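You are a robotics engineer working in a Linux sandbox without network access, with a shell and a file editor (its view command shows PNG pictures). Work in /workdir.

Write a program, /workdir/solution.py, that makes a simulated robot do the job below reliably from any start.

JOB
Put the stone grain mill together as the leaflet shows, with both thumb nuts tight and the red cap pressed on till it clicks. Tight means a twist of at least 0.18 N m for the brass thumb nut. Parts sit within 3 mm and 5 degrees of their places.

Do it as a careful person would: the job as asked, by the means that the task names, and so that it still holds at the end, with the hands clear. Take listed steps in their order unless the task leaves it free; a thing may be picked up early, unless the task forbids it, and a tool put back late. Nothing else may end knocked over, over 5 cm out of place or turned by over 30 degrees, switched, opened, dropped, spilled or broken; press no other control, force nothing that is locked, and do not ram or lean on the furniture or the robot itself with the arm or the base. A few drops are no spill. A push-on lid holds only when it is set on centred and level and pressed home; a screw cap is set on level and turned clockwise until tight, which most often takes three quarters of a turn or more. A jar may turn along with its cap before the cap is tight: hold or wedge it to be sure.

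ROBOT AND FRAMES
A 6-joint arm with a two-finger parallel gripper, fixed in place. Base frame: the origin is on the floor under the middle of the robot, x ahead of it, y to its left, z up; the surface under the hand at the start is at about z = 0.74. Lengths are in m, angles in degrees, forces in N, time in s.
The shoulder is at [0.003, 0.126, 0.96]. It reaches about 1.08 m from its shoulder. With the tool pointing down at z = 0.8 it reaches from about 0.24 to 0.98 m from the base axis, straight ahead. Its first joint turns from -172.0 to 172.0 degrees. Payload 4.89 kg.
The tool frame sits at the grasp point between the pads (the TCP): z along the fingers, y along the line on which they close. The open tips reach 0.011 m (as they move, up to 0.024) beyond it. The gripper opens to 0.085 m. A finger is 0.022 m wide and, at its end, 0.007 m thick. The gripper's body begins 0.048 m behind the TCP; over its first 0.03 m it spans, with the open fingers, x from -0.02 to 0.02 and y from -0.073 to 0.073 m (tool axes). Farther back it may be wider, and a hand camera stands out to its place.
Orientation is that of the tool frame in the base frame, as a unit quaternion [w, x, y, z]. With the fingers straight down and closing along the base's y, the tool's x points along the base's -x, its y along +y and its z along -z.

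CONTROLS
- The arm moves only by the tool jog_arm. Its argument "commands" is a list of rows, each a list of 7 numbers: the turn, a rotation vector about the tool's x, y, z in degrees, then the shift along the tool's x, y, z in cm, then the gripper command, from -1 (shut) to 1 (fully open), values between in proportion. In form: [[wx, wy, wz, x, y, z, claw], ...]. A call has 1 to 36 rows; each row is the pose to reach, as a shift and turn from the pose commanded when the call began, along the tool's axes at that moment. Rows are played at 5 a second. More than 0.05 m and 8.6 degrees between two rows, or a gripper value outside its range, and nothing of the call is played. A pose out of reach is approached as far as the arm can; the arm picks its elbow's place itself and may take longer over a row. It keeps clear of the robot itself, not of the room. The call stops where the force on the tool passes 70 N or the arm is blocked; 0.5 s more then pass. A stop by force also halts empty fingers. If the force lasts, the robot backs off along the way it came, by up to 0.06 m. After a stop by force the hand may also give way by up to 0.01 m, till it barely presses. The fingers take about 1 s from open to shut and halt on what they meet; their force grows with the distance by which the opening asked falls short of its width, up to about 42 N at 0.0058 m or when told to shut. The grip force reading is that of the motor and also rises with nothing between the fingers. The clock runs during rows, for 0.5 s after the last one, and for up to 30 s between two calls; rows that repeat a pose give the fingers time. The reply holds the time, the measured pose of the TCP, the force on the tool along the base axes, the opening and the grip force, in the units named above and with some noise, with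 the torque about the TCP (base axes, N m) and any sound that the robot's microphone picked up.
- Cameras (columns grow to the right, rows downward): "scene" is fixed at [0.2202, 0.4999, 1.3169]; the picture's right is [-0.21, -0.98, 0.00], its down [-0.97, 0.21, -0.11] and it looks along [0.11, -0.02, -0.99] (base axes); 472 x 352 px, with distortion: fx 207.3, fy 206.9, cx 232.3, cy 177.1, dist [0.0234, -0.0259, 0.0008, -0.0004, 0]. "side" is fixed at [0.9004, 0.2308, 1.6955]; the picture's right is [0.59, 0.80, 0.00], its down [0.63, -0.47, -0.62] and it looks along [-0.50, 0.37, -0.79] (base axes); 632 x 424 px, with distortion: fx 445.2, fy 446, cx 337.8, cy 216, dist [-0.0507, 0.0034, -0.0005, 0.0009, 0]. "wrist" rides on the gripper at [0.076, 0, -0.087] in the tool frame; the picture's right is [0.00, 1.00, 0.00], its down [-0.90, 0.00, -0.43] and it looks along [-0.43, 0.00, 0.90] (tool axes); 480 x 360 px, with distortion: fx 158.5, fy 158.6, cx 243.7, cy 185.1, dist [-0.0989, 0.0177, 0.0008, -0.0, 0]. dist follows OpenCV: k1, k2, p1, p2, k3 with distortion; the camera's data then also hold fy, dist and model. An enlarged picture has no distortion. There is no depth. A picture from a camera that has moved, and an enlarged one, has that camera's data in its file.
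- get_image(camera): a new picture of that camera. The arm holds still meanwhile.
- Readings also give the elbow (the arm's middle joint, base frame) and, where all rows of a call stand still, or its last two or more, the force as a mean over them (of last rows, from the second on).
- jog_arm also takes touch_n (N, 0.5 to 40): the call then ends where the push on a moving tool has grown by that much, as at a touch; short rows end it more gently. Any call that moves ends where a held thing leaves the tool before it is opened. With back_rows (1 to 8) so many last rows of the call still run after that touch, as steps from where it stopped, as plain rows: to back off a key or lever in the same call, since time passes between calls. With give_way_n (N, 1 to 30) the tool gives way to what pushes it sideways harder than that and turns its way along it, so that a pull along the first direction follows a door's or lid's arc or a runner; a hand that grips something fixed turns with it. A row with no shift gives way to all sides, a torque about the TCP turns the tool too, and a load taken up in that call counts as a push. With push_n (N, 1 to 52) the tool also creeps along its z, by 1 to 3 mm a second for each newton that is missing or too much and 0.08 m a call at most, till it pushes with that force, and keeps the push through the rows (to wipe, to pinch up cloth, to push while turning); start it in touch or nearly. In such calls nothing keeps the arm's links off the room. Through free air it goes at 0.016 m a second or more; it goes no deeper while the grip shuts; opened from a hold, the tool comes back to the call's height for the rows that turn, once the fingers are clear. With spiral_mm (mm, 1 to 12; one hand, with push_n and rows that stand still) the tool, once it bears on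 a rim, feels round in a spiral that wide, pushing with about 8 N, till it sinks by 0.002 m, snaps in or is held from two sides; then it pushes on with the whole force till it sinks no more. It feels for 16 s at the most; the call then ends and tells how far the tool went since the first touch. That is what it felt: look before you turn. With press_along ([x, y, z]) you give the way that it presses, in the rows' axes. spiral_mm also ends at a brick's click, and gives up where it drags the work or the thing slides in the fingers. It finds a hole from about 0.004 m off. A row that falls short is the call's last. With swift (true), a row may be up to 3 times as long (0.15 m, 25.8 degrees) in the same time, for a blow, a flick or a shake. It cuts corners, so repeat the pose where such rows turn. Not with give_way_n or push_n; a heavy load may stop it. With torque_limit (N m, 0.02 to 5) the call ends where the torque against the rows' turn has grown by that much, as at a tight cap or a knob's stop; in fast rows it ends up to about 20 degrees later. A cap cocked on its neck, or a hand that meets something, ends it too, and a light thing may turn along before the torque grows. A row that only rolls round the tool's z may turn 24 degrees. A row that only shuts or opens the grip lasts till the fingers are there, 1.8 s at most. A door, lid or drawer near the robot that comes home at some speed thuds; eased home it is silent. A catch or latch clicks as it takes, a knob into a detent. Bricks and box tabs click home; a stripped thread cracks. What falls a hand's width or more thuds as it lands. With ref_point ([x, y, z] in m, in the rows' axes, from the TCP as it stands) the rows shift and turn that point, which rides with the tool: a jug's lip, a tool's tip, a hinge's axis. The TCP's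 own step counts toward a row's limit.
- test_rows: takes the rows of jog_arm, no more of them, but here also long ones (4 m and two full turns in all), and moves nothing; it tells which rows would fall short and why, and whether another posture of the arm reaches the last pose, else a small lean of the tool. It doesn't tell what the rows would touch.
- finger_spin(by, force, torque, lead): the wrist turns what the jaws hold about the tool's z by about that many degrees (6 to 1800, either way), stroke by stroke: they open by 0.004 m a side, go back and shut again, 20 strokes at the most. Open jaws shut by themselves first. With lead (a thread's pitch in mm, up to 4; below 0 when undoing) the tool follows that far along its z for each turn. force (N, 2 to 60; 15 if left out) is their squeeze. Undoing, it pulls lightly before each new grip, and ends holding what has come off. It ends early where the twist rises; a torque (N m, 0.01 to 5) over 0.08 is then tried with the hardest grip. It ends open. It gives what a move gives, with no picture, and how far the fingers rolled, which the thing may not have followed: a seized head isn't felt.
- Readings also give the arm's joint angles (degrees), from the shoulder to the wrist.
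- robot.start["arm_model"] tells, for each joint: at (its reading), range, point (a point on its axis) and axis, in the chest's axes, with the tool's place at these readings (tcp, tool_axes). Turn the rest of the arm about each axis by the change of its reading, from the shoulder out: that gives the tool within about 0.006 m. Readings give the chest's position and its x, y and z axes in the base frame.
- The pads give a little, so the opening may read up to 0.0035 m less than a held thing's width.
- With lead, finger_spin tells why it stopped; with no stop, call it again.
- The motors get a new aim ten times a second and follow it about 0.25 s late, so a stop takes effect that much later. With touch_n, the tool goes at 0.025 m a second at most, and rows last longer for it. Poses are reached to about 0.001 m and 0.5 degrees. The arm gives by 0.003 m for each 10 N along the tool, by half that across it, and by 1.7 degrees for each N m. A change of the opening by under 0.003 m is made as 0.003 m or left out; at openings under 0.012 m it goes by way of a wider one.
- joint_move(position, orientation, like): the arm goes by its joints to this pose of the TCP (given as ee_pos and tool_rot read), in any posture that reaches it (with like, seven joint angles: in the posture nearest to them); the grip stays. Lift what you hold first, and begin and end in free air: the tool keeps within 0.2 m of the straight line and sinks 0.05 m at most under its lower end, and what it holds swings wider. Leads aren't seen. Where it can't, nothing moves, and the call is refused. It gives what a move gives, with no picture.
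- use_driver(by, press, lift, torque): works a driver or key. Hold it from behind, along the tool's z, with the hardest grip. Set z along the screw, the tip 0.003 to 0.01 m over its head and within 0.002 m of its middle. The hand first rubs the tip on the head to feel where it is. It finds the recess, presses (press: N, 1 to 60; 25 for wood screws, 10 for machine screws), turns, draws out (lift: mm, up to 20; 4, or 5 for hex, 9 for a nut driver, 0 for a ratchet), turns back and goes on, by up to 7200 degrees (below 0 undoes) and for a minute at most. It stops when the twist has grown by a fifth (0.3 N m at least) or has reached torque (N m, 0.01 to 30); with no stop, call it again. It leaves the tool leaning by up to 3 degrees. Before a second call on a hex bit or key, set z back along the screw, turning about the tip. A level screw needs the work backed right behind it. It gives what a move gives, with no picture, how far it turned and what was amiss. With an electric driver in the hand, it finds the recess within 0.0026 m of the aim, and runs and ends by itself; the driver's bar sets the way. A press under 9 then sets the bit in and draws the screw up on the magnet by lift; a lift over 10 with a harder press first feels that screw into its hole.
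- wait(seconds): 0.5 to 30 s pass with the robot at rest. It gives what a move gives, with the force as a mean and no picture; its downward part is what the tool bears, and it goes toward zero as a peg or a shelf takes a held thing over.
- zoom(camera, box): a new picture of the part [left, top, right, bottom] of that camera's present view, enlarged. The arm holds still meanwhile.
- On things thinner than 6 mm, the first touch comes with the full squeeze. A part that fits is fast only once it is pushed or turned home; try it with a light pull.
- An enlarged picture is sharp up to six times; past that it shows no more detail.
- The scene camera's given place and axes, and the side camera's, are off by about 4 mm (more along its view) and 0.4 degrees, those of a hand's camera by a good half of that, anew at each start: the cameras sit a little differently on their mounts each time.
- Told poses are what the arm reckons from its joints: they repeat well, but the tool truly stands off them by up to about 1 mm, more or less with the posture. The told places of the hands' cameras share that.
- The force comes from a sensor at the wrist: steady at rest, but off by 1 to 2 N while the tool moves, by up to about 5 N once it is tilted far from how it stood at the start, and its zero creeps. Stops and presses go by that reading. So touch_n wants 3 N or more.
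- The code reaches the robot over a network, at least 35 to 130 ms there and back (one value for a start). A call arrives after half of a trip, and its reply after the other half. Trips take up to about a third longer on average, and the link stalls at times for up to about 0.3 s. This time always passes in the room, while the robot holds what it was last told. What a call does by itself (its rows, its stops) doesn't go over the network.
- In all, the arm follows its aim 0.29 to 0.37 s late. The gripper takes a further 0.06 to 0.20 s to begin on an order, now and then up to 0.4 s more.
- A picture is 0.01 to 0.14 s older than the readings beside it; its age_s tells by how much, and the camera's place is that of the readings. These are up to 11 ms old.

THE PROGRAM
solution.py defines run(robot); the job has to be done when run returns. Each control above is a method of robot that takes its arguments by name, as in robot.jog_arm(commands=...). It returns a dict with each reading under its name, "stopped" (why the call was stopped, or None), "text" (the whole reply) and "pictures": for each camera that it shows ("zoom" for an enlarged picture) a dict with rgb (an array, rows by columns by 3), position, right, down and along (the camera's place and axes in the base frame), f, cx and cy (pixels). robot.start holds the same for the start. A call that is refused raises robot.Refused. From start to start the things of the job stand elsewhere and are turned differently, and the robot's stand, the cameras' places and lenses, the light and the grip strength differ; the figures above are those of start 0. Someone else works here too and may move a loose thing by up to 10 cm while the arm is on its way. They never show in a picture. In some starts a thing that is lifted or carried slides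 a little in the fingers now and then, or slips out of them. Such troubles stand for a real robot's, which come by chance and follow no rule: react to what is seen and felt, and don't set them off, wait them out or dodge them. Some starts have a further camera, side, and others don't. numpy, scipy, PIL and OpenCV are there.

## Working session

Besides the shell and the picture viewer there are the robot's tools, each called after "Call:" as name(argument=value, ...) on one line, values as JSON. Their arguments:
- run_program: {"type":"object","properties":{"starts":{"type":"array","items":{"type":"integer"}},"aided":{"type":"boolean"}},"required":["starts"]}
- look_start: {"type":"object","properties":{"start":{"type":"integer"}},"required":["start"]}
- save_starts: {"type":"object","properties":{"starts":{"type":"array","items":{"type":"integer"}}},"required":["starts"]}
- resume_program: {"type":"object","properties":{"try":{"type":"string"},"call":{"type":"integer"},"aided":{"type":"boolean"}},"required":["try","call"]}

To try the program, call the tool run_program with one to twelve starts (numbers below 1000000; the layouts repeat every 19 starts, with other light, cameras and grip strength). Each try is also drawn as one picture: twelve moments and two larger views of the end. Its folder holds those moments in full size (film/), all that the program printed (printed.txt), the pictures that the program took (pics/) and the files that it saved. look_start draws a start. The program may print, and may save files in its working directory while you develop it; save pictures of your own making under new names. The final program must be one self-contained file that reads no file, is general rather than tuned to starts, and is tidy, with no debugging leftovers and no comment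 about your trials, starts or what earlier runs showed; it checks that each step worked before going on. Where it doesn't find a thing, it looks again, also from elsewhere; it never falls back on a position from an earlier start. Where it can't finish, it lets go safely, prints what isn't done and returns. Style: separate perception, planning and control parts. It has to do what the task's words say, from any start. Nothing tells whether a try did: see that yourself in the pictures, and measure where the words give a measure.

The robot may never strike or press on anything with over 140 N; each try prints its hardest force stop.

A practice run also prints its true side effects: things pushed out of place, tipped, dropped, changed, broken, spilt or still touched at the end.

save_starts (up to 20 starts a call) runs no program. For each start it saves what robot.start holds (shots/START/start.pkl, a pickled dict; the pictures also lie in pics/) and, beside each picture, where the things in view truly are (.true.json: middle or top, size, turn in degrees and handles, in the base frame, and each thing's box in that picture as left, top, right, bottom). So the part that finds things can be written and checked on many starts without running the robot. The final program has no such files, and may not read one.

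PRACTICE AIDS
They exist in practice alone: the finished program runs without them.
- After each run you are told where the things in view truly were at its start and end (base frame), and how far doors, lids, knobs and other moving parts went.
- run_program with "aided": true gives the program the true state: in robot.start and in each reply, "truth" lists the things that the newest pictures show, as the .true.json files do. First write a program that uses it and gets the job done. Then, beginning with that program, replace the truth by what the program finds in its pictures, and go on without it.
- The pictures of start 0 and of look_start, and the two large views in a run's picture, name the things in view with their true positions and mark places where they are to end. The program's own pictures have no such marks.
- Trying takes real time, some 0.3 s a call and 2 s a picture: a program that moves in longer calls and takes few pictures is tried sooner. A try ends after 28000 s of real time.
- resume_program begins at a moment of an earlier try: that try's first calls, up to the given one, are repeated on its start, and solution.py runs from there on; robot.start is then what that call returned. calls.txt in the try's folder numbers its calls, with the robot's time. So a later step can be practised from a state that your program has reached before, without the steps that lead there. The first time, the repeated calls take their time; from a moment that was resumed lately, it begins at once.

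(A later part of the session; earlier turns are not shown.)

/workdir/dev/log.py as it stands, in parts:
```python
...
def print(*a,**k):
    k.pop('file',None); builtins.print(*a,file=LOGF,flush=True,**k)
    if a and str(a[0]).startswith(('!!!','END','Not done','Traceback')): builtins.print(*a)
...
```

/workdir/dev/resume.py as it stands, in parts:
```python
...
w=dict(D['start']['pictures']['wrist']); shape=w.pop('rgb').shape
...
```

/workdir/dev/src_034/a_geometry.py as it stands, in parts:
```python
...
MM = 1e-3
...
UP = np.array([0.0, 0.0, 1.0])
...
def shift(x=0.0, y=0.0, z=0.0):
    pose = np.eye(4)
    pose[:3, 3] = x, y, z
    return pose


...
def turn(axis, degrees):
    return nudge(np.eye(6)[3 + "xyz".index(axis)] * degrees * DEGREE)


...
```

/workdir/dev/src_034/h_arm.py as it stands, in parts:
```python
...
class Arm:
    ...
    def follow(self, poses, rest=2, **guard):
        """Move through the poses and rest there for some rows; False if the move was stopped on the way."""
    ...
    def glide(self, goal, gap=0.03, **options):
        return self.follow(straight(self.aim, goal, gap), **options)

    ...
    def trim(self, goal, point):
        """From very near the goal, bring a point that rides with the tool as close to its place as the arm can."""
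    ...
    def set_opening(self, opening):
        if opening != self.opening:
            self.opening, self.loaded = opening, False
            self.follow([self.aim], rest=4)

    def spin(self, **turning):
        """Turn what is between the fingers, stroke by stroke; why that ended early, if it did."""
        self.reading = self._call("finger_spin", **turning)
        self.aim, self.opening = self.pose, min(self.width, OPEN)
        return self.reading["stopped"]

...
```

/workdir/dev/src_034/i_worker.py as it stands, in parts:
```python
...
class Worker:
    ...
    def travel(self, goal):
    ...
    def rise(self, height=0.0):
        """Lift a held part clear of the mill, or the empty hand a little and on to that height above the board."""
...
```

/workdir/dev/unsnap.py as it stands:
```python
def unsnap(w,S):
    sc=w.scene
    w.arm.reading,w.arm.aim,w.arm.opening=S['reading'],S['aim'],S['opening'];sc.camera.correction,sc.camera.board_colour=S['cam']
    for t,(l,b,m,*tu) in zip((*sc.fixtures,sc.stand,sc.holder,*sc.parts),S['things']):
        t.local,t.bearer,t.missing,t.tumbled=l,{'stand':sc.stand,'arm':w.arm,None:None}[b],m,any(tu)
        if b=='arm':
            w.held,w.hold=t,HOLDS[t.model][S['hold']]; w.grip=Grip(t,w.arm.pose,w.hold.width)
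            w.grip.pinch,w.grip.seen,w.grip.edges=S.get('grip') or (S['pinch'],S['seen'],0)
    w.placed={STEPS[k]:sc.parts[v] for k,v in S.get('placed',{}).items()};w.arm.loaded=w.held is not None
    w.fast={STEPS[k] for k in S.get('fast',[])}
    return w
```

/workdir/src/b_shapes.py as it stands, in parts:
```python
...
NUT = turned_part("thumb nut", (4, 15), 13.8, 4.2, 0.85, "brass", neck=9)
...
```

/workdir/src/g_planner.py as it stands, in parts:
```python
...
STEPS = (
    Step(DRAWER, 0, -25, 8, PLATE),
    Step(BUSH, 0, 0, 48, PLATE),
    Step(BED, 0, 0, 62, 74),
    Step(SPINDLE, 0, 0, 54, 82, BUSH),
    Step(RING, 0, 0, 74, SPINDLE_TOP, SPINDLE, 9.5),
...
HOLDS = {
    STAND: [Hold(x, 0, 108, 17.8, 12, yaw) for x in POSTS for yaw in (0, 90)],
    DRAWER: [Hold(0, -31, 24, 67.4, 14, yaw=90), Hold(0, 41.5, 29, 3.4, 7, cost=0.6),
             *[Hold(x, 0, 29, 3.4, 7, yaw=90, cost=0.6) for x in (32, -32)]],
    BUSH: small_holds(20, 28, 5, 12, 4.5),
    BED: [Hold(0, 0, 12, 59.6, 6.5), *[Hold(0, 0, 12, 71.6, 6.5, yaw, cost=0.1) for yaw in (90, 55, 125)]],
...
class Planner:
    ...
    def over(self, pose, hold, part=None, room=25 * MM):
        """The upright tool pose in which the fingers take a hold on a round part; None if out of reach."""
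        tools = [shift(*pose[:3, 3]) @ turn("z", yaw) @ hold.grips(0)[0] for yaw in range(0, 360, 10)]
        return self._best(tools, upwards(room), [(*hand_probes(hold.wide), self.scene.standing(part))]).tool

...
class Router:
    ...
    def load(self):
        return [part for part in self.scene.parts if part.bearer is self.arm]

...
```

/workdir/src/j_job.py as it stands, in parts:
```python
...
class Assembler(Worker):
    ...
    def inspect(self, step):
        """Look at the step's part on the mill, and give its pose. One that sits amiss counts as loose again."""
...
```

```bash
cd /workdir; cat dev/log.py; cat /tmp/t11.py; cat dev/resume.py; cat dev/build.sh; grep -n "def straight" -A14 src/a_geometry.py; grep -n "def spaced" -A5 src/a_geometry.py
```

```text
# ---------------------------------------------------------------- dev logging
import pickle, time, traceback, re
np.set_printoptions(precision=2, suppress=True, linewidth=200)
import builtins,sys
LOGF=open('log.txt','w')
def print(*a,**k):
    k.pop('file',None); builtins.print(*a,file=LOGF,flush=True,**k)
    if a and str(a[0]).startswith(('!!!','END','Not done','Traceback')): builtins.print(*a)
W=None; TRUTH={}; NPIC=[0]; OV=[]
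TN={'beech mill stand':STAND,'bronze bush':BUSH,'flat-sided bed stone':BED,'steel spindle':SPINDLE,'white spacer ring':RING,'round runner stone':RUNNER,'beech casing':CASING,'copper hopper':HOPPER,'dark bridge bar':BRIDGE,'black crank':CRANK,'flour catcher':DRAWER,'black sleeve':SLEEVE,'brass thumb nut':NUT,'red spindle cap':CAP}
def fmt(P): return f"{P[:3,3]*1e3} yaw {heading(P):.1f} tilt {angle_between(P[:3,2],UP):.1f}"
def stepf(a,b): return step_between(a,b)*[1e3,1e3,1e3,57.3,57.3,57.3]
class Spy:
    def __init__(s,r): s.r=r; s.start=r.start; s.Refused=r.Refused; s.n=0
    def __getattr__(s,k):
        f=getattr(s.r,k)
        def g(**a):
            o=f(**a); s.n+=1
            if k=='zoom': NPIC[0]=s.n; TRUTH['last']=o.get('truth',[])
            extra={x:y for x,y in a.items() if x!='commands'}
            snd=re.findall(r'heard[^\n]*',o['text'])
            if snd or k not in('zoom',) and (k!='jog_arm' or 'push_n' in a or o.get('stopped')):
                st=o.get('stopped'); st='touch' if st and 'as much as was asked' in st else st
                hp=(inv(W.scene.stand.pose)@shift(*o['ee_pos'])@shift(*W.arm.pose[:3,:3]@W.held.local[:3,3]))[:3,3]*1e3 if W.held and k!='zoom' else ''
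                print(f"    #{s.n} {k[:6]} {list(extra.values())} {st} at{hp} F={np.array(o.get('mean force',o.get('ft_force')))} T={np.array(o.get('ft_torque'))} w={o.get('grip_width',0)*1e3:.1f} {snd or ''}")
                if k=='finger_spin': print('      tool z',(o['ee_pos'][2]-W.scene.ground)*1e3,[l for l in o['text'].split('\n') if 'roll' in l])
            if k=='jog_arm' and not o.get('stopped'):
                r=a['commands'][-1]; e=stepf(W.arm.aim@nudge(np.r_[np.array(r[3:6])/100,np.array(r[:3])*DEGREE]),shift(*o['ee_pos'])@nudge(np.r_[0,0,0,Rotation.from_quat(np.roll(o['tool_rot'],-1)).as_rotvec()]))
                if np.abs(e).max()>3 and 'push_n' not in a: print('  SHORT',s.n,len(a['commands']),e,o['text'].replace('\n',' | ')[:900])
            return o
        return g
_examine=examine
QUIET=[0];REV=[0]
def examine(model,pose,views,spreads,*a,**k):
    f=_examine(model,pose,views,spreads,*a,**k)
    if QUIET[0]==1 and REV[0] and (f.shown>.4 and f.score<.6 or model is STAND): print(f"    review {model.name} e{f.edges:.2f} p{f.paint:.2f} s{f.shown:.2f}")
    if not QUIET[0]:
        print(f"    see {model.name} #{NPIC[0]} e{f.edges:.2f} p{f.paint:.2f} s{f.shown:.2f} d{stepf(pose@shift(*model.body.middle),f.pose@shift(*model.body.middle))}") if model not in Scene.LOOKALIKES or a[:1] else 0
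        OV.append((NPIC[0],model.name,f.pose,pose,[v.n for v in views]))
    return f
_improve=improve
def improve(find,views,*a,**k):
    QUIET[0]+=1; f=_improve(find,views,*a,**k); QUIET[0]-=1
    if not QUIET[0] and f is not find:
        m=shift(*f.model.body.middle); print(f"    improved {f.model.name} e{f.edges:.2f} p{f.paint:.2f} s{f.shown:.2f} d{stepf(find.pose@m,f.pose@m)}"); OV.append((NPIC[0],f.model.name,f.pose,find.pose,[v.n for v in views]))
    return f
VIEWS={}
def wrap(cls,name,quiet=False,after=None,say=True):
    f=getattr(cls,name)
    def g(self,*a,**k):
        if say: print(f"{name} {[getattr(getattr(x,'model',None),'name','') for x in a if hasattr(x,'model')]} #{W.arm.robot.n} t={W.arm.reading['t']:.0f}")
        QUIET[0]+=quiet; REV[0]=name=='review'
        try: r=f(self,*a,**k)
        finally: QUIET[0]-=quiet; REV[0]=0
        if after: after(self,r,*a)
        return r
    setattr(cls,name,g)
_rg=Worker.regroup
def rg(w): print('!!! SETBACK',w.setback,f'#{w.arm.robot.n}'); _rg(w)
Worker.regroup=rg
def a_look(w,v,*a):
    v.n=NPIC[0]; VIEWS[v.n]=(v.told,v.lens,cv2.imencode('.jpg',v.rgb.astype('u1'),[1,97])[1],w.arm.pose,w.arm.width)
def a_survey(w,r): print('  cam',stepf(SAME,w.scene.camera.correction),'stand',fmt(w.scene.stand.pose),'missing',[t.model.name for t in w.scene.missing])
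def a_pick(w,r,t,s): print('  held',t.model.name,'hold',HOLDS[t.model].index(w.hold),'w %.1f'%(w.arm.width*1e3),'lean %.0f'%np.degrees(np.arcsin(w.arm.pose[2,0])),'F',w.arm.force)
def a_lower(w,r,st): print('  LOWER',w.held.model.name,'gap %.1f'%((w.held.pose-st.poses[0])[2,3]*1e3),'in stand',fmt(inv(w.scene.stand.pose)@w.held.pose),'F',w.arm.force)
def a_align(a,r,tool,p):
    if W.held: print('  trim err',(carry(a.pose,p)-carry(tool,p))*1e3,stepf(tool,a.pose)[3:])
def a_inspect(w,r,st):
    L=inv(w.scene.stand.pose)@r; m=min((stepf(st.place,p) for p in st.model.turned(L,2)),key=lambda s:norm(s[3:])); print('  INSPECT',st.model.name,m)
    T=TRUTH['last']; S=[t for t in T if 'stand' in t['name']]
    for t in T if S else []:
        d=carry(inv(shift(*S[0]['centre'][:2],S[0]['foot_top_z'][0])@turn('z',S[0]['yaw'])),np.array(t['centre']))*1e3
        if TN.get(t['name']) is st.model and norm(np.array(t['centre'])-carry(r,st.model.body.middle))<.03: print('  TRUE',t['name'],d.round(1),'foot',round((t['foot_top_z'][0]-S[0]['foot_top_z'][0])*1e3),'yaw',t['yaw']-S[0]['yaw'],'tilt',t['tilt'],'| stand',S[0]['centre'],S[0]['yaw'])
def a_review(sc,r,*a):
    if not r: print('  review missing',[t.model.name for t in sc.missing])
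_mh=Worker.measure_held
def mh(w):
    l=w.held.local; r=_mh(w); T=[t for t in TRUTH['last'] if TN.get(t['name']) is w.held.model and norm(t['centre']-w.held.middle)<.03]; P=w.grip.pinch
    print('    in hand','SLID'*r,'d',stepf(P,w.held.local@inv(l)@P),*[f"true-believed {(w.arm.pose@P)[:3,:3].T@(t['centre']-w.held.middle)*1e3} tilt {t['tilt']}/{angle_between(w.held.pose[:3,2],UP):.1f}" for t in T]); return r
Worker.measure_held=mh
wrap(Worker,'look',after=a_look,say=False); wrap(Worker,'survey',True,a_survey); _fm=Worker.find_missing
def fm(w):
    M=w.scene.missing
    if M:
        STATES[w.arm.robot.n]=snap(w); t0=time.process_time()
        print('find_missing',[t.model.name for t in M],f'#{w.arm.robot.n}'); QUIET[0]+=1; REV[0]=0
        try: _fm(w)
        finally: QUIET[0]-=1
        for t in M:
            print('  ',t.model.name,'STILL MISSING' if t.missing else 'found '+fmt(shift(z=-w.scene.ground)@t.pose@shift(*t.model.body.middle)),'cpu %.0f'%(time.process_time()-t0),[(x['centre'],x['tilt']) for x in TRUTH['last'] if TN.get(x['name']) is t.model])
            if not t.missing: OV.append((NPIC[0],t.model.name,t.pose,t.pose,sorted(VIEWS)[-3:]))
Worker.find_missing=fm
wrap(Worker,'pick',after=a_pick); wrap(Worker,'set_down'); wrap(Worker,'put_away'); wrap(Worker,'abandon'); wrap(Assembler,'inspect',after=a_inspect); wrap(Assembler,'place'); wrap(Assembler,'spin_nut'); wrap(Assembler,'press_cap'); wrap(Assembler,'push_drawer'); wrap(Assembler,'shift_stand'); wrap(Scene,'review',True,a_review,False)
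wrap(Worker,'lower',after=a_lower,say=False); wrap(Arm,'trim',after=a_align,say=False); wrap(Assembler,'do')
_init=Worker.__init__
def init(self,robot):
    global W
    W=self; _init(self,robot)
Worker.__init__=init
STATES={}
def snap(w):
    sc=w.scene; ths=(*sc.fixtures,sc.stand,sc.holder,*sc.parts)
    return dict(things=[(t.local,'stand' if t.bearer is sc.stand else 'arm' if t.bearer else None,t.missing,t.tumbled) for t in ths],reading={k:v for k,v in w.arm.reading.items() if k not in('pictures','truth')},aim=w.arm.aim,opening=w.arm.opening,
        placed={STEPS.index(k):sc.parts.index(v) for k,v in w.placed.items()},fast=[STEPS.index(k) for k in w.fast],grip=(w.grip.pinch,w.grip.seen,w.grip.edges) if w.held else None,hold=HOLDS[w.held.model].index(w.hold) if w.held else None,cam=(sc.camera.correction,sc.camera.board_colour))
for nm in ('do','place','pick','inspect'):
    def mk(f):
        def g(self,*a,**k):
            STATES[self.arm.robot.n]=snap(self); return f(self,*a,**k)
        return g
    setattr(Assembler,nm,mk(getattr(Assembler,nm)))
_run=run
def run(robot):
    t0=time.time()
    try: _run(Spy(robot))
    except Exception: print(traceback.format_exc(limit=-3))
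    print('END real %.0f s, cpu %.0f, sim %.0f s, calls %d'%(time.time()-t0,time.process_time(),W.arm.reading['t'],W.arm.robot.n))
    pickle.dump(dict(views=VIEWS,ov=OV,states={**STATES,'end':snap(W)},start=W.arm.robot.start,cam=(W.scene.camera.correction,W.scene.camera.board_colour)),open('dbg.pkl','wb'))
exec(open('/workdir/dev/dbg.py').read().split("if __name__")[0])
D,V=loadrun('035_start142')
w=restore(D,158); sc=w.scene; pl=w.planner; st=STEPS[2]
print('gap before opening',w.router._gaps(w.arm.pose[None]).min()*1e3,w.arm.width)
w.arm.reading=dict(w.arm.reading); w.arm.reading['grip_width']=OPEN
print('gap open',w.router._gaps(w.arm.pose[None]).min()*1e3)
seat=pl.seat(st); th=w.spares(st)[0]; tr=pl.transfer(th,seat)
above=seat.way[-1]@tr.give; focus=carry(sc.stand.pose,st.focus)
O=w.router.outlooks(above,sc.stand,focus,st.radius)
print('start',fmt(w.arm.pose))
for g in O[:1]:
    t0=time.time();fl,de=w.router.route(g);print(time.time()-t0)
    print('goal',fmt(g)); last=w.arm.pose
    for nm,rows in (('fl',fl),('de',de)):
        for r in rows:
            print(nm,fmt(r), '%.1f'%(w.router._gaps(r[None]).min()*1e3), w.router._gaps(np.array(straight(last,r,4*MM))).min(axis=1)*1e3); last=r
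#!/usr/bin/env python3
# usage: resume.py RUN N [experiment.py]  -> solution.py that carries on from the state logged at call N
import sys,pickle,base64,glob,subprocess
run,n=sys.argv[1],int(sys.argv[2])
D=pickle.load(open(glob.glob(f'/workdir/runs/{run}*/dbg.pkl')[0],'rb'))
print(sorted(k for k in D['states'] if k!='end') if n not in D['states'] else 'ok')
import numpy as np
st={k:v for k,v in D['start'].items() if k not in('pictures','truth')}
w=dict(D['start']['pictures']['wrist']); shape=w.pop('rgb').shape
blob=base64.b64encode(pickle.dumps((st,w,shape,D['states'][n],n)))
open('/tmp/res.py','w').write(f'''
import base64
ST,WR,SHAPE,S0,N0=pickle.loads(base64.b64decode({blob!r}))
def todo(w): return STEPS[max([STEPS.index(k) for k in w.placed],default=0):] if not w.held else [k for k in STEPS if k not in w.placed]
def experiment(w):
    for st in todo(w): w.persist(w.do,st)
def _run(spy):
    now=spy.start; spy.start={{**ST,'pictures':{{'wrist':{{**WR,'rgb':np.zeros(SHAPE,'u1')}}}}}}; spy.n=N0
    if 'truth' in now: spy.start['truth']=now['truth']
    experiment(unsnap(Assembler(spy),S0))
''')
subprocess.run(['dev/build.sh','dev/log.py','dev/unsnap.py','/tmp/res.py',*sys.argv[3:]],cwd='/workdir')
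#!/bin/bash
# usage: build.sh [extra dev files...]
cd /workdir; cat src/*.py "$@" > solution.py; python3 -c "import ast;ast.parse(open('solution.py').read())"; wc -l solution.py
39:def straight(first, last, gap, degrees=7.0):
40-    """Poses on the straight way from one pose to another, without the first."""
41-    step = step_between(first, last)
42-    count = int(max(norm(step[:3]) / gap, norm(step[3:]) / (degrees * DEGREE))) + 1
43-    return [first @ nudge(step * (index + 1) / count) for index in range(count)]
44-
45-
46-def carry(pose, points):
47-    """Points, given in the frame of a pose (or of a stack of poses), in the frame outside it."""
48-    offset = pose[:3, 3] if pose.ndim == 2 else pose[:, None, :3, 3]
49-    return points @ np.swapaxes(pose[..., :3, :3], -1, -2) + offset
50-
51-
52-def components(pose, points):
53-    """Like carry, but as separate arrays of x, y and z."""
69:def spaced(first, last, gap):
70-    """Evenly spread values from first to last, no further apart than the gap."""
71-    return np.linspace(first, last, int(np.ceil(norm(np.subtract(last, first)) / gap - 1e-9)) + 1)
72-
73-
74-def grid(*axes):
```

```bash
cd /workdir; for s in 143 152; do grep -n -A3 "finger" runs/035_start$s/log.txt | cut -c1-330 | grep -v "^--" | grep -v "see \|inspect" | head -60; echo; done; grep -h END runs/035*/log.txt
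```

```text
295:    #561 finger [1800, 25, 1.25, 0.28] None at F=[ 0.07 -0.19  0.35] T=[-0.02 -0.03  0.05] w=41.6 
296:      tool z 217.17381919596025 ['fingers rolled: 1180.0']
303:    #573 finger [1800, 25, 1.25, 0.28] None at F=[0.19 0.03 0.27] T=[0.   0.01 0.05] w=41.6 
304:      tool z 212.4738191959602 ['fingers rolled: 900.0']
311:    #586 finger [1800, 25, 1.25, 0.28] None at F=[0.5  0.35 0.  ] T=[-0.08  0.04  0.03] w=41.6 
312:      tool z 211.67381919596028 ['fingers rolled: 477.0']
319:    #599 finger [1800, 25, 1.25, 0.28] the twist at the wrist rose to the torque asked for at F=[0.02 0.2  0.8 ] T=[-0.03 -0.02  0.05] w=42.0 
320:      tool z 213.07381919596025 ['fingers rolled: 1.0']
347:    #648 finger [1800, 25, 1.25, 0.28] None at F=[-0.34 -0.07  0.12] T=[ 0.03 -0.05  0.06] w=41.6 
348:      tool z 218.4738191959602 ['fingers rolled: 1090.0']
355:    #660 finger [1800, 25, 1.25, 0.28] None at F=[0.24 0.54 0.41] T=[-0.11  0.03  0.06] w=42.0 
356:      tool z 214.3738191959602 ['fingers rolled: 910.0']
363:    #672 finger [1800, 25, 1.25, 0.28] None at F=[ 0.47 -0.3   0.6 ] T=[0.02 0.02 0.04] w=42.4 
364:      tool z 211.77381919596027 ['fingers rolled: 649.0']
371:    #685 finger [1800, 25, 1.25, 0.28] None at F=[ 0.24 -0.37  0.25] T=[ 0.04 -0.04  0.04] w=41.6 
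372:      tool z 211.17381919596022 ['fingers rolled: 592.0']
379:    #698 finger [1800, 25, 1.25, 0.28] None at F=[ 0.17 -0.27  0.24] T=[ 0.03 -0.01  0.04] w=41.6 
380:      tool z 211.77381919596027 ['fingers rolled: 671.0']
387:    #711 finger [1800, 25, 1.25, 0.28] None at F=[-0.03 -0.23  0.37] T=[ 0.02 -0.12  0.05] w=41.2 
388:      tool z 211.17381919596022 ['fingers rolled: 731.0']
395:    #724 finger [1800, 25, 1.25, 0.28] None at F=[ 0.13 -0.46  0.57] T=[ 0.08 -0.01  0.06] w=41.6 
396:      tool z 211.87381919596027 ['fingers rolled: 481.0']
403:    #737 finger [1800, 25, 1.25, 0.28] None at F=[ 0.45 -0.07  0.28] T=[0.06 0.01 0.04] w=42.0 
404:      tool z 211.87381919596027 ['fingers rolled: 841.0']
405-!!! SETBACK the thumb nut doesn't go home #738
406-do ['thumb nut'] #739 t=2061
413:    #749 finger [1800, 25, 1.25, 0.28] None at F=[0.21 0.12 0.44] T=[ 0.02 -0.03  0.04] w=41.2 
414:      tool z 212.27381919596021 ['fingers rolled: 502.0']
421:    #762 finger [1800, 25, 1.25, 0.28] the twist at the wrist rose to the torque asked for at F=[ 0.51 -0.41  0.02] T=[0.12 0.   0.05] w=41.6 
422:      tool z 212.67381919596028 ['fingers rolled: 27.0']

284:    #503 finger [1800, 25, 1.25, 0.28] None at F=[-0.02  0.32  0.76] T=[-0.03 -0.03  0.01] w=41.6 
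285:      tool z 217.16517564936944 ['fingers rolled: 990.0']
292:    #513 finger [1800, 25, 1.25, 0.28] None at F=[-0.41  0.31  0.7 ] T=[-0.1  -0.07  0.  ] w=41.6 
293:      tool z 214.16517564936944 ['fingers rolled: 900.0']
300:    #526 finger [1800, 25, 1.25, 0.28] None at F=[-0.05  0.23  0.51] T=[-0.07  0.03  0.  ] w=41.6 
301:      tool z 213.06517564936945 ['fingers rolled: 449.0']
308:    #537 finger [1800, 25, 1.25, 0.28] None at F=[0.28 0.18 0.41] T=[-0.05 -0.02  0.02] w=42.1 
309:      tool z 211.06517564936945 ['fingers rolled: 760.0']
316:    #550 finger [1800, 25, 1.25, 0.28] None at F=[ 0.15 -0.05  0.44] T=[0.01 0.01 0.  ] w=41.6 
317:      tool z 210.96517564936946 ['fingers rolled: 900.0']
324:    #561 finger [1800, 25, 1.25, 0.28] None at F=[-0.03 -0.27  0.82] T=[-0.03 -0.03  0.  ] w=41.6 
325:      tool z 210.96517564936946 ['fingers rolled: 720.0']
332:    #573 finger [1800, 25, 1.25, 0.28] None at F=[-0.19 -0.24  0.48] T=[ 0.03 -0.1   0.02] w=41.6 
333:      tool z 211.06517564936945 ['fingers rolled: 777.0']
340:    #586 finger [1800, 25, 1.25, 0.28] None at F=[ 0.21 -0.11  0.58] T=[0.   0.   0.02] w=41.6 
341:      tool z 212.06517564936945 ['fingers rolled: 661.0']
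342-!!! SETBACK the thumb nut doesn't go home #587
343-do ['thumb nut'] #588 t=1681
350:    #600 finger [1800, 25, 1.25, 0.28] the twist at the wrist rose to the torque asked for at F=[0.33 0.16 0.88] T=[-0.03  0.04  0.04] w=41.6 
351:      tool z 212.6651756493694 ['fingers rolled: 573.0']
378:    #645 finger [1800, 25, 1.25, 0.28] None at F=[ 0.45 -0.1   0.7 ] T=[ 0.01 -0.01  0.03] w=41.6 
379:      tool z 217.5651756493694 ['fingers rolled: 1030.0']
386:    #658 finger [1800, 25, 1.25, 0.28] None at F=[ 0.32 -0.33  0.73] T=[-0.01 -0.04  0.03] w=41.6 
387:      tool z 215.2651756493694 ['fingers rolled: 900.0']
394:    #671 finger [1800, 25, 1.25, 0.28] None at F=[0.69 0.08 0.66] T=[-0.07  0.05  0.03] w=41.6 
395:      tool z 212.5651756493694 ['fingers rolled: 730.0']
402:    #681 finger [1800, 25, 1.25, 0.28] the twist at the wrist rose to the torque asked for at F=[ 0.31 -0.19  0.87] T=[-0.03  0.    0.04] w=42.1 
403:      tool z 212.86517564936935 ['fingers rolled: 1.0']

END real 1401 s, cpu 125, sim 1672 s, calls 715
END real 1277 s, cpu 123, sim 1562 s, calls 645
END real 1383 s, cpu 133, sim 1757 s, calls 780
END real 474 s, cpu 66, sim 441 s, calls 200
END real 1883 s, cpu 133, sim 2299 s, calls 842
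END real 1310 s, cpu 122, sim 1612 s, calls 676
END real 1453 s, cpu 125, sim 1891 s, calls 836
END real 1460 s, cpu 133, sim 1717 s, calls 745
END real 1499 s, cpu 212, sim 1979 s, calls 843
END real 1517 s, cpu 132, sim 1847 s, calls 747
END real 1791 s, cpu 135, sim 2247 s, calls 758
END real 1424 s, cpu 130, sim 1808 s, calls 749
```

```bash
cd /workdir; for f in runs/0[23]*/log.txt; do n=$(grep -c "finger \[" $f); t=$(grep "finger \[" $f | grep -c "torque asked"); echo -n "$n/$t "; done; echo; grep -h "finger \[" runs/0[23]*/log.txt | sed -e 's/.*\] \(.*\) at F.*/\1/' | sed -e 's/[0-9.]\+/N/g' | sort | uniq -c; ls runs/035_start143; tail -30 runs/035_start143/printed.txt
```

```text
12/8 6/2 9/2 9/7 12/8 0/0 0/0 7/2 0/0 0/0 6/2 0/0 6/2 6/2 6/2 6/2 6/2 6/2 9/2 6/2 6/2 6/2 6/2 6/2 6/2 6/2 6/2 6/2 6/2 6/2 0/0 6/2 6/2 6/2 6/2 6/2 0/0 0/0 0/0 0/0 3/1 3/1 6/2 0/0 0/0 0/0 0/0 6/2 6/2 6/2 6/2 6/2 6/2 6/2 6/2 6/2 6/2 0/0 6/2 0/0 6/2 6/2 6/2 6/2 6/2 6/2 6/2 0/0 14/2 6/2 6/2 6/2 6/2 8/2 13/2 6/2 
    254 None
    133 the twist at the wrist rose to the torque asked for
calls.txt
dbg.pkl
film
film.png
log.txt
pics
printed.txt
solution.py
!!! SETBACK the flour catcher isn't where it was #113
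!!! SETBACK the thumb nut doesn't go home #738
END real 1883 s, cpu 133, sim 2299 s, calls 842
```

```bash
cd /workdir; cp -r src dev/src_035; sed -n 363,380p runs/035_start143/log.txt | cut -c1-250; cat > /tmp/x12.py <<'EOF'

def experiment(w):
    st=STEPS[12]; arm=w.arm; hold=HOLDS[NUT][0]
    pose=w.inspect(st)
    tool=w.planner.over(pose,hold,w.placed[st])
    arm.set_opening(hold.wide); w.travel(shift(z=20*MM)@tool); arm.trim(shift(z=20*MM)@tool,0*UP); arm.glide(tool,touch_n=3)
    for force,torque in ((25,.22),(25,.22),(25,.24),(25,.24),(25,.26),(60,.26),(60,.28),(60,.28),(40,.28),(40,.3)):
        arm.spin(by=200,force=force,lead=1.25,torque=torque)
        builtins.print(force,torque,arm.reading['stopped'],[l for l in arm.reading['text'].split('\n') if 'roll' in l],(arm.pose-tool)[:3,3]*1e3)
        arm.glide(tool)
    arm.set_opening(0)
    builtins.print('shut',arm.reading['grip_force'],arm.reading['ft_torque'],arm.width)
    for k in range(8):
        arm.follow([arm.aim@turn('z',2)],rest=3); builtins.print(k,arm.reading['ft_torque'])
    arm.set_opening(hold.wide); w.rise()
EOF
python3 dev/resume.py 035_start143 673 /tmp/x12.py
```

```text
    #672 finger [1800, 25, 1.25, 0.28] None at F=[ 0.47 -0.3   0.6 ] T=[0.02 0.02 0.04] w=42.4 
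      tool z 211.77381919596027 ['fingers rolled: 649.0']
inspect ['thumb nut'] #673 t=1656
    see stand #678 e0.69 p0.76 s0.32 d[ 0.46  0.41 -0.13  0.05 -0.17 -0.1 ]
    see thumb nut #678 e0.73 p0.65 s0.78 d[-0.05  0.11 -0.44  0.57  0.52  0.18]
  INSPECT thumb nut [-0.19 -0.12 -0.02 -0.52  0.57  0.06]
  TRUE brass thumb nut [-68.1   0.8 191. ] foot 184 yaw -45.0 tilt 0 | stand [0.48, 0.701, 0.851] 4.0
spin_nut ['thumb nut'] #678 t=1660
    #685 finger [1800, 25, 1.25, 0.28] None at F=[ 0.24 -0.37  0.25] T=[ 0.04 -0.04  0.04] w=41.6 
      tool z 211.17381919596022 ['fingers rolled: 592.0']
inspect ['thumb nut'] #686 t=1732
    see stand #691 e0.68 p0.75 s0.34 d[-0.35  0.13 -0.43  0.05 -0.17 -0.07]
    see thumb nut #691 e0.73 p0.64 s0.78 d[ 0.02 -0.04 -0.24  0.33  0.39  0.08]
  INSPECT thumb nut [-0.01 -0.03 -0.26 -0.39  0.33 -0.04]
  TRUE brass thumb nut [-68.1   0.8 191. ] foot 184 yaw -47.0 tilt 0 | stand [0.48, 0.701, 0.851] 4.0
spin_nut ['thumb nut'] #691 t=1735
    #698 finger [1800, 25, 1.25, 0.28] None at F=[ 0.17 -0.27  0.24] T=[ 0.03 -0.01  0.04] w=41.6 
      tool z 211.77381919596027 ['fingers rolled: 671.0']
2539 solution.py
ok
```

Call:
resume_program(try="035_start143", call=673, aided=true)

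```text
start 143: the program ran to its end; ended at 1909 s after 39 calls; force stops 0; side effects: none; picture: runs/036_start143/film.png
truly, at the start (base frame, m): beech mill stand middle [0.503, 0.733, 0.851], turned 11.0 degrees; bronze bush middle [0.337, 0.721, 0.765], turned 174.0 degrees; flat-sided bed stone middle [0.125, 0.655, 0.762], turned 0.0 degrees; steel spindle middle [0.142, 0.77, 0.84], turned 0.0 degrees; white spacer ring middle [0.098, 0.533, 0.756], turned 57.0 degrees; round runner stone middle [0.24, 0.655, 0.768], turned 0.0 degrees; beech casing middle [0.688, 0.748, 0.781], turned 12.0 degrees; copper hopper middle [0.854, 0.695, 0.778], turned -95.0 degrees; dark bridge bar middle [0.705, 0.659, 0.758], turned -178.0 degrees; black crank middle [0.244, 0.77, 0.789], turned 0.0 degrees; flour catcher middle [0.367, 0.501, 0.77], turned 23.0 degrees; black sleeve middle [0.847, 0.489, 0.777], turned -15.0 degrees; black sleeve middle [0.412, 0.609, 0.777], turned 138.0 degrees; brass thumb nut middle [0.586, 0.487, 0.759], turned -78.0 degrees; brass thumb nut middle [0.671, 0.508, 0.759], turned -6.0 degrees; red spindle cap middle [0.523, 0.516, 0.759], turned 84.0 degrees
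truly, at the end (base frame, m): beech mill stand middle [0.48, 0.701, 0.851], turned 4.0 degrees; bronze bush middle [0.48, 0.701, 0.813], turned -153.0 degrees; flat-sided bed stone middle [0.48, 0.701, 0.824], turned 4.0 degrees; steel spindle middle [0.48, 0.701, 0.89], turned 2.0 degrees; white spacer ring middle [0.48, 0.701, 0.83], turned 13.0 degrees; round runner stone middle [0.481, 0.701, 0.851], turned 2.0 degrees; beech casing middle [0.48, 0.702, 0.843], turned 20.0 degrees; copper hopper middle [0.481, 0.702, 0.892], turned -43.0 degrees; dark bridge bar middle [0.48, 0.702, 0.93], turned -177.0 degrees; black crank middle [0.244, 0.77, 0.789], turned 0.0 degrees; flour catcher middle [0.482, 0.667, 0.778], turned 3.0 degrees; black sleeve middle [0.412, 0.697, 0.899], turned 109.0 degrees; black sleeve middle [0.548, 0.706, 0.899], turned 133.0 degrees; brass thumb nut middle [0.548, 0.706, 0.943], turned -98.0 degrees; brass thumb nut middle [0.412, 0.697, 0.943], turned -46.0 degrees; red spindle cap middle [0.523, 0.516, 0.759], turned 84.0 degrees
25 0.22 None ['fingers rolled: 200.0'] [-0.11 -0.31  0.26]
25 0.22 the twist at the wrist rose to the torque asked for ['fingers rolled: 0.0'] [0.49 0.19 0.06]
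25 0.24 the twist at the wrist rose to the torque asked for ['fingers rolled: 27.0'] [ 0.89 -0.21  0.16]
25 0.24 the twist at the wrist rose to the torque asked for ['fingers rolled: 27.0'] [ 0.39 -0.01  0.06]
25 0.26 None ['fingers rolled: 200.0'] [ 0.19  0.09 -0.24]
60 0.26 None ['fingers rolled: 200.0'] [ 0.89  0.19 -0.04]
60 0.28 None ['fingers rolled: 200.0'] [-0.11 -0.01 -1.04]
60 0.28 None ['fingers rolled: 200.0'] [-0.11 -0.11 -0.74]
40 0.28 None ['fingers rolled: 200.0'] [ 0.79 -0.01 -0.14]
40 0.3 None ['fingers rolled: 200.0'] [ 0.29 -0.01 -0.64]
shut 20.2 [-0.06, -0.03, 0.04] 0.0268
0 [-0.01, 0.01, 0.18]
1 [0.04, -0.01, 0.25]
2 [0.01, 0.01, 0.27]
3 [0.05, 0.04, 0.22]
4 [0.0, -0.02, 0.22]
5 [-0.01, -0.01, 0.23]
6 [0.1, -0.08, 0.21]
7 [0.04, -0.02, 0.18]
END real 335 s, cpu 2, sim 1909 s, calls 712
```

```bash
cd /workdir; cat > /tmp/t12.py <<'EOF'
import pickle,glob,re,numpy as np
rows=[]
for d in sorted(glob.glob('runs/0[23]*')):
    try: D=pickle.load(open(d+'/dbg.pkl','rb')); L=open(d+'/log.txt').read()
    except Exception as e: continue
    g=[(round(s['reading']['grip_width']*1e3,1),s['reading']['grip_force']) for k,s in D['states'].items() if s.get('grip') is not None and 0.025<s['reading']['grip_width']<0.028]
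    n=L.count('finger [')
    if n and g: rows.append((np.median([x[1] for x in g]),d,n,re.findall(r"fingers rolled: ([0-9]+)",L)))
for r in sorted(rows): print(*r)
EOF
python3 /tmp/t12.py
```

```text
19.5 runs/035_start143 14 ['1180', '900', '477', '1', '1090', '910', '649', '592', '671', '731', '481', '841', '502', '27']
20.85 runs/027_start77 9 ['920', '910', '316', '950', '900', '436', '583', '931', '1']
21.8 runs/035_start152 13 ['990', '900', '449', '760', '900', '720', '777', '661', '573', '1030', '900', '730', '1']
22.299999999999997 runs/032_start119 6 ['1010', '900', '523', '1120', '900', '205']
22.7 runs/027_start82 6 ['1070', '900', '428', '1060', '900', '223']
22.7 runs/027_start89 6 ['1000', '910', '263', '1060', '910', '212']
22.799999999999997 runs/027_start79 6 ['990', '910', '262', '1030', '910', '457']
23.799999999999997 runs/035_start147 6 ['1000', '900', '279', '1010', '900', '280']
24.6 runs/031_start118 6 ['930', '910', '312', '990', '910', '286']
24.85 runs/027_start83 6 ['1000', '900', '447', '1170', '910', '126']
24.85 runs/035_start141 6 ['1080', '910', '191', '1070', '900', '203']
25.7 runs/031_start125 6 ['1010', '910', '448', '1160', '900', '154']
26.0 runs/028_start110 6 ['1140', '900', '129', '980', '910', '289']
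26.1 runs/035_start169 6 ['980', '900', '327', '990', '910', '286']
27.0 runs/028_start111 6 ['1130', '900', '130', '980', '910', '291']
28.0 runs/026_start62 6 ['1180', '900', '82', '960', '900', '307']
29.7 runs/035_start139 6 ['1080', '900', '203', '1060', '910', '213']
29.7 runs/035_start145 6 ['990', '900', '282', '1020', '900', '256']
30.8 runs/035_start149 6 ['1170', '900', '102', '1050', '900', '230']
31.6 runs/035_start144 6 ['1000', '910', '262', '1050', '900', '226']
31.7 runs/034_start134 6 ['1090', '910', '191', '1050', '900', '238']
32.6 runs/031_start124 6 ['1190', '910', '84', '990', '910', '291']
33.0 runs/034_start128 6 ['1000', '900', '278', '1050', '900', '227']
33.75 runs/026_start75 6 ['910', '900', '361', '910', '910', '315']
33.8 runs/034_start137 6 ['1100', '910', '134', '990', '910', '289']
34.2 runs/034_start129 6 ['1000', '900', '281', '1030', '910', '256']
34.5 runs/035_start140 6 ['1000', '900', '277', '1050', '910', '211']
34.85 runs/026_start70 6 ['1000', '910', '262', '1070', '910', '210']
36.0 runs/031_start116 3 ['1000', '900', '277']
36.849999999999994 runs/027_start88 6 ['1000', '900', '281', '1030', '900', '256']
37.7 runs/026_start67 6 ['1180', '910', '84', '970', '910', '316']
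37.8 runs/027_start92 6 ['1000', '900', '278', '1070', '910', '201']
37.9 runs/034_start127 6 ['1000', '910', '266', '1060', '910', '215']
37.95 runs/027_start84 6 ['1090', '910', '131', '970', '900', '302']
38.1 runs/027_start94 6 ['910', '900', '361', '910', '910', '313']
38.5 runs/026_start68 6 ['1000', '910', '264', '1040', '900', '235']
38.55 runs/034_start130 6 ['1170', '900', '103', '1090', '910', '186']
38.6 runs/031_start117 3 ['1180', '910', '84']
38.75 runs/034_start132 6 ['910', '900', '373', '910', '910', '313']
39.7 runs/034_start136 6 ['990', '910', '288', '1030', '910', '237']
40.6 runs/028_start97 6 ['1140', '900', '127', '980', '910', '288']
40.75 runs/026_start66 6 ['1100', '910', '136', '960', '900', '306']
40.8 runs/031_start123 6 ['1060', '910', '213', '1050', '900', '229']
41.9 runs/028_start95 6 ['1130', '900', '130', '980', '900', '307']
42.0 runs/026_start57 6 ['1000', '900', '281', '1040', '900', '255']
42.15 runs/034_start135 6 ['1000', '900', '277', '1020', '900', '251']
42.75 runs/027_start90 6 ['1000', '900', '279', '1020', '900', '254']
42.8 runs/028_start98 6 ['1120', '910', '132', '980', '910', '292']
43.0 runs/027_start78 6 ['1000', '900', '280', '1040', '900', '228']
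43.1 runs/034_start126 6 ['990', '900', '279', '1010', '900', '279']
43.7 runs/033_start114 6 ['1000', '900', '280', '1050', '900', '228']
43.8 runs/027_start91 6 ['1000', '900', '284', '1020', '900', '253']
```

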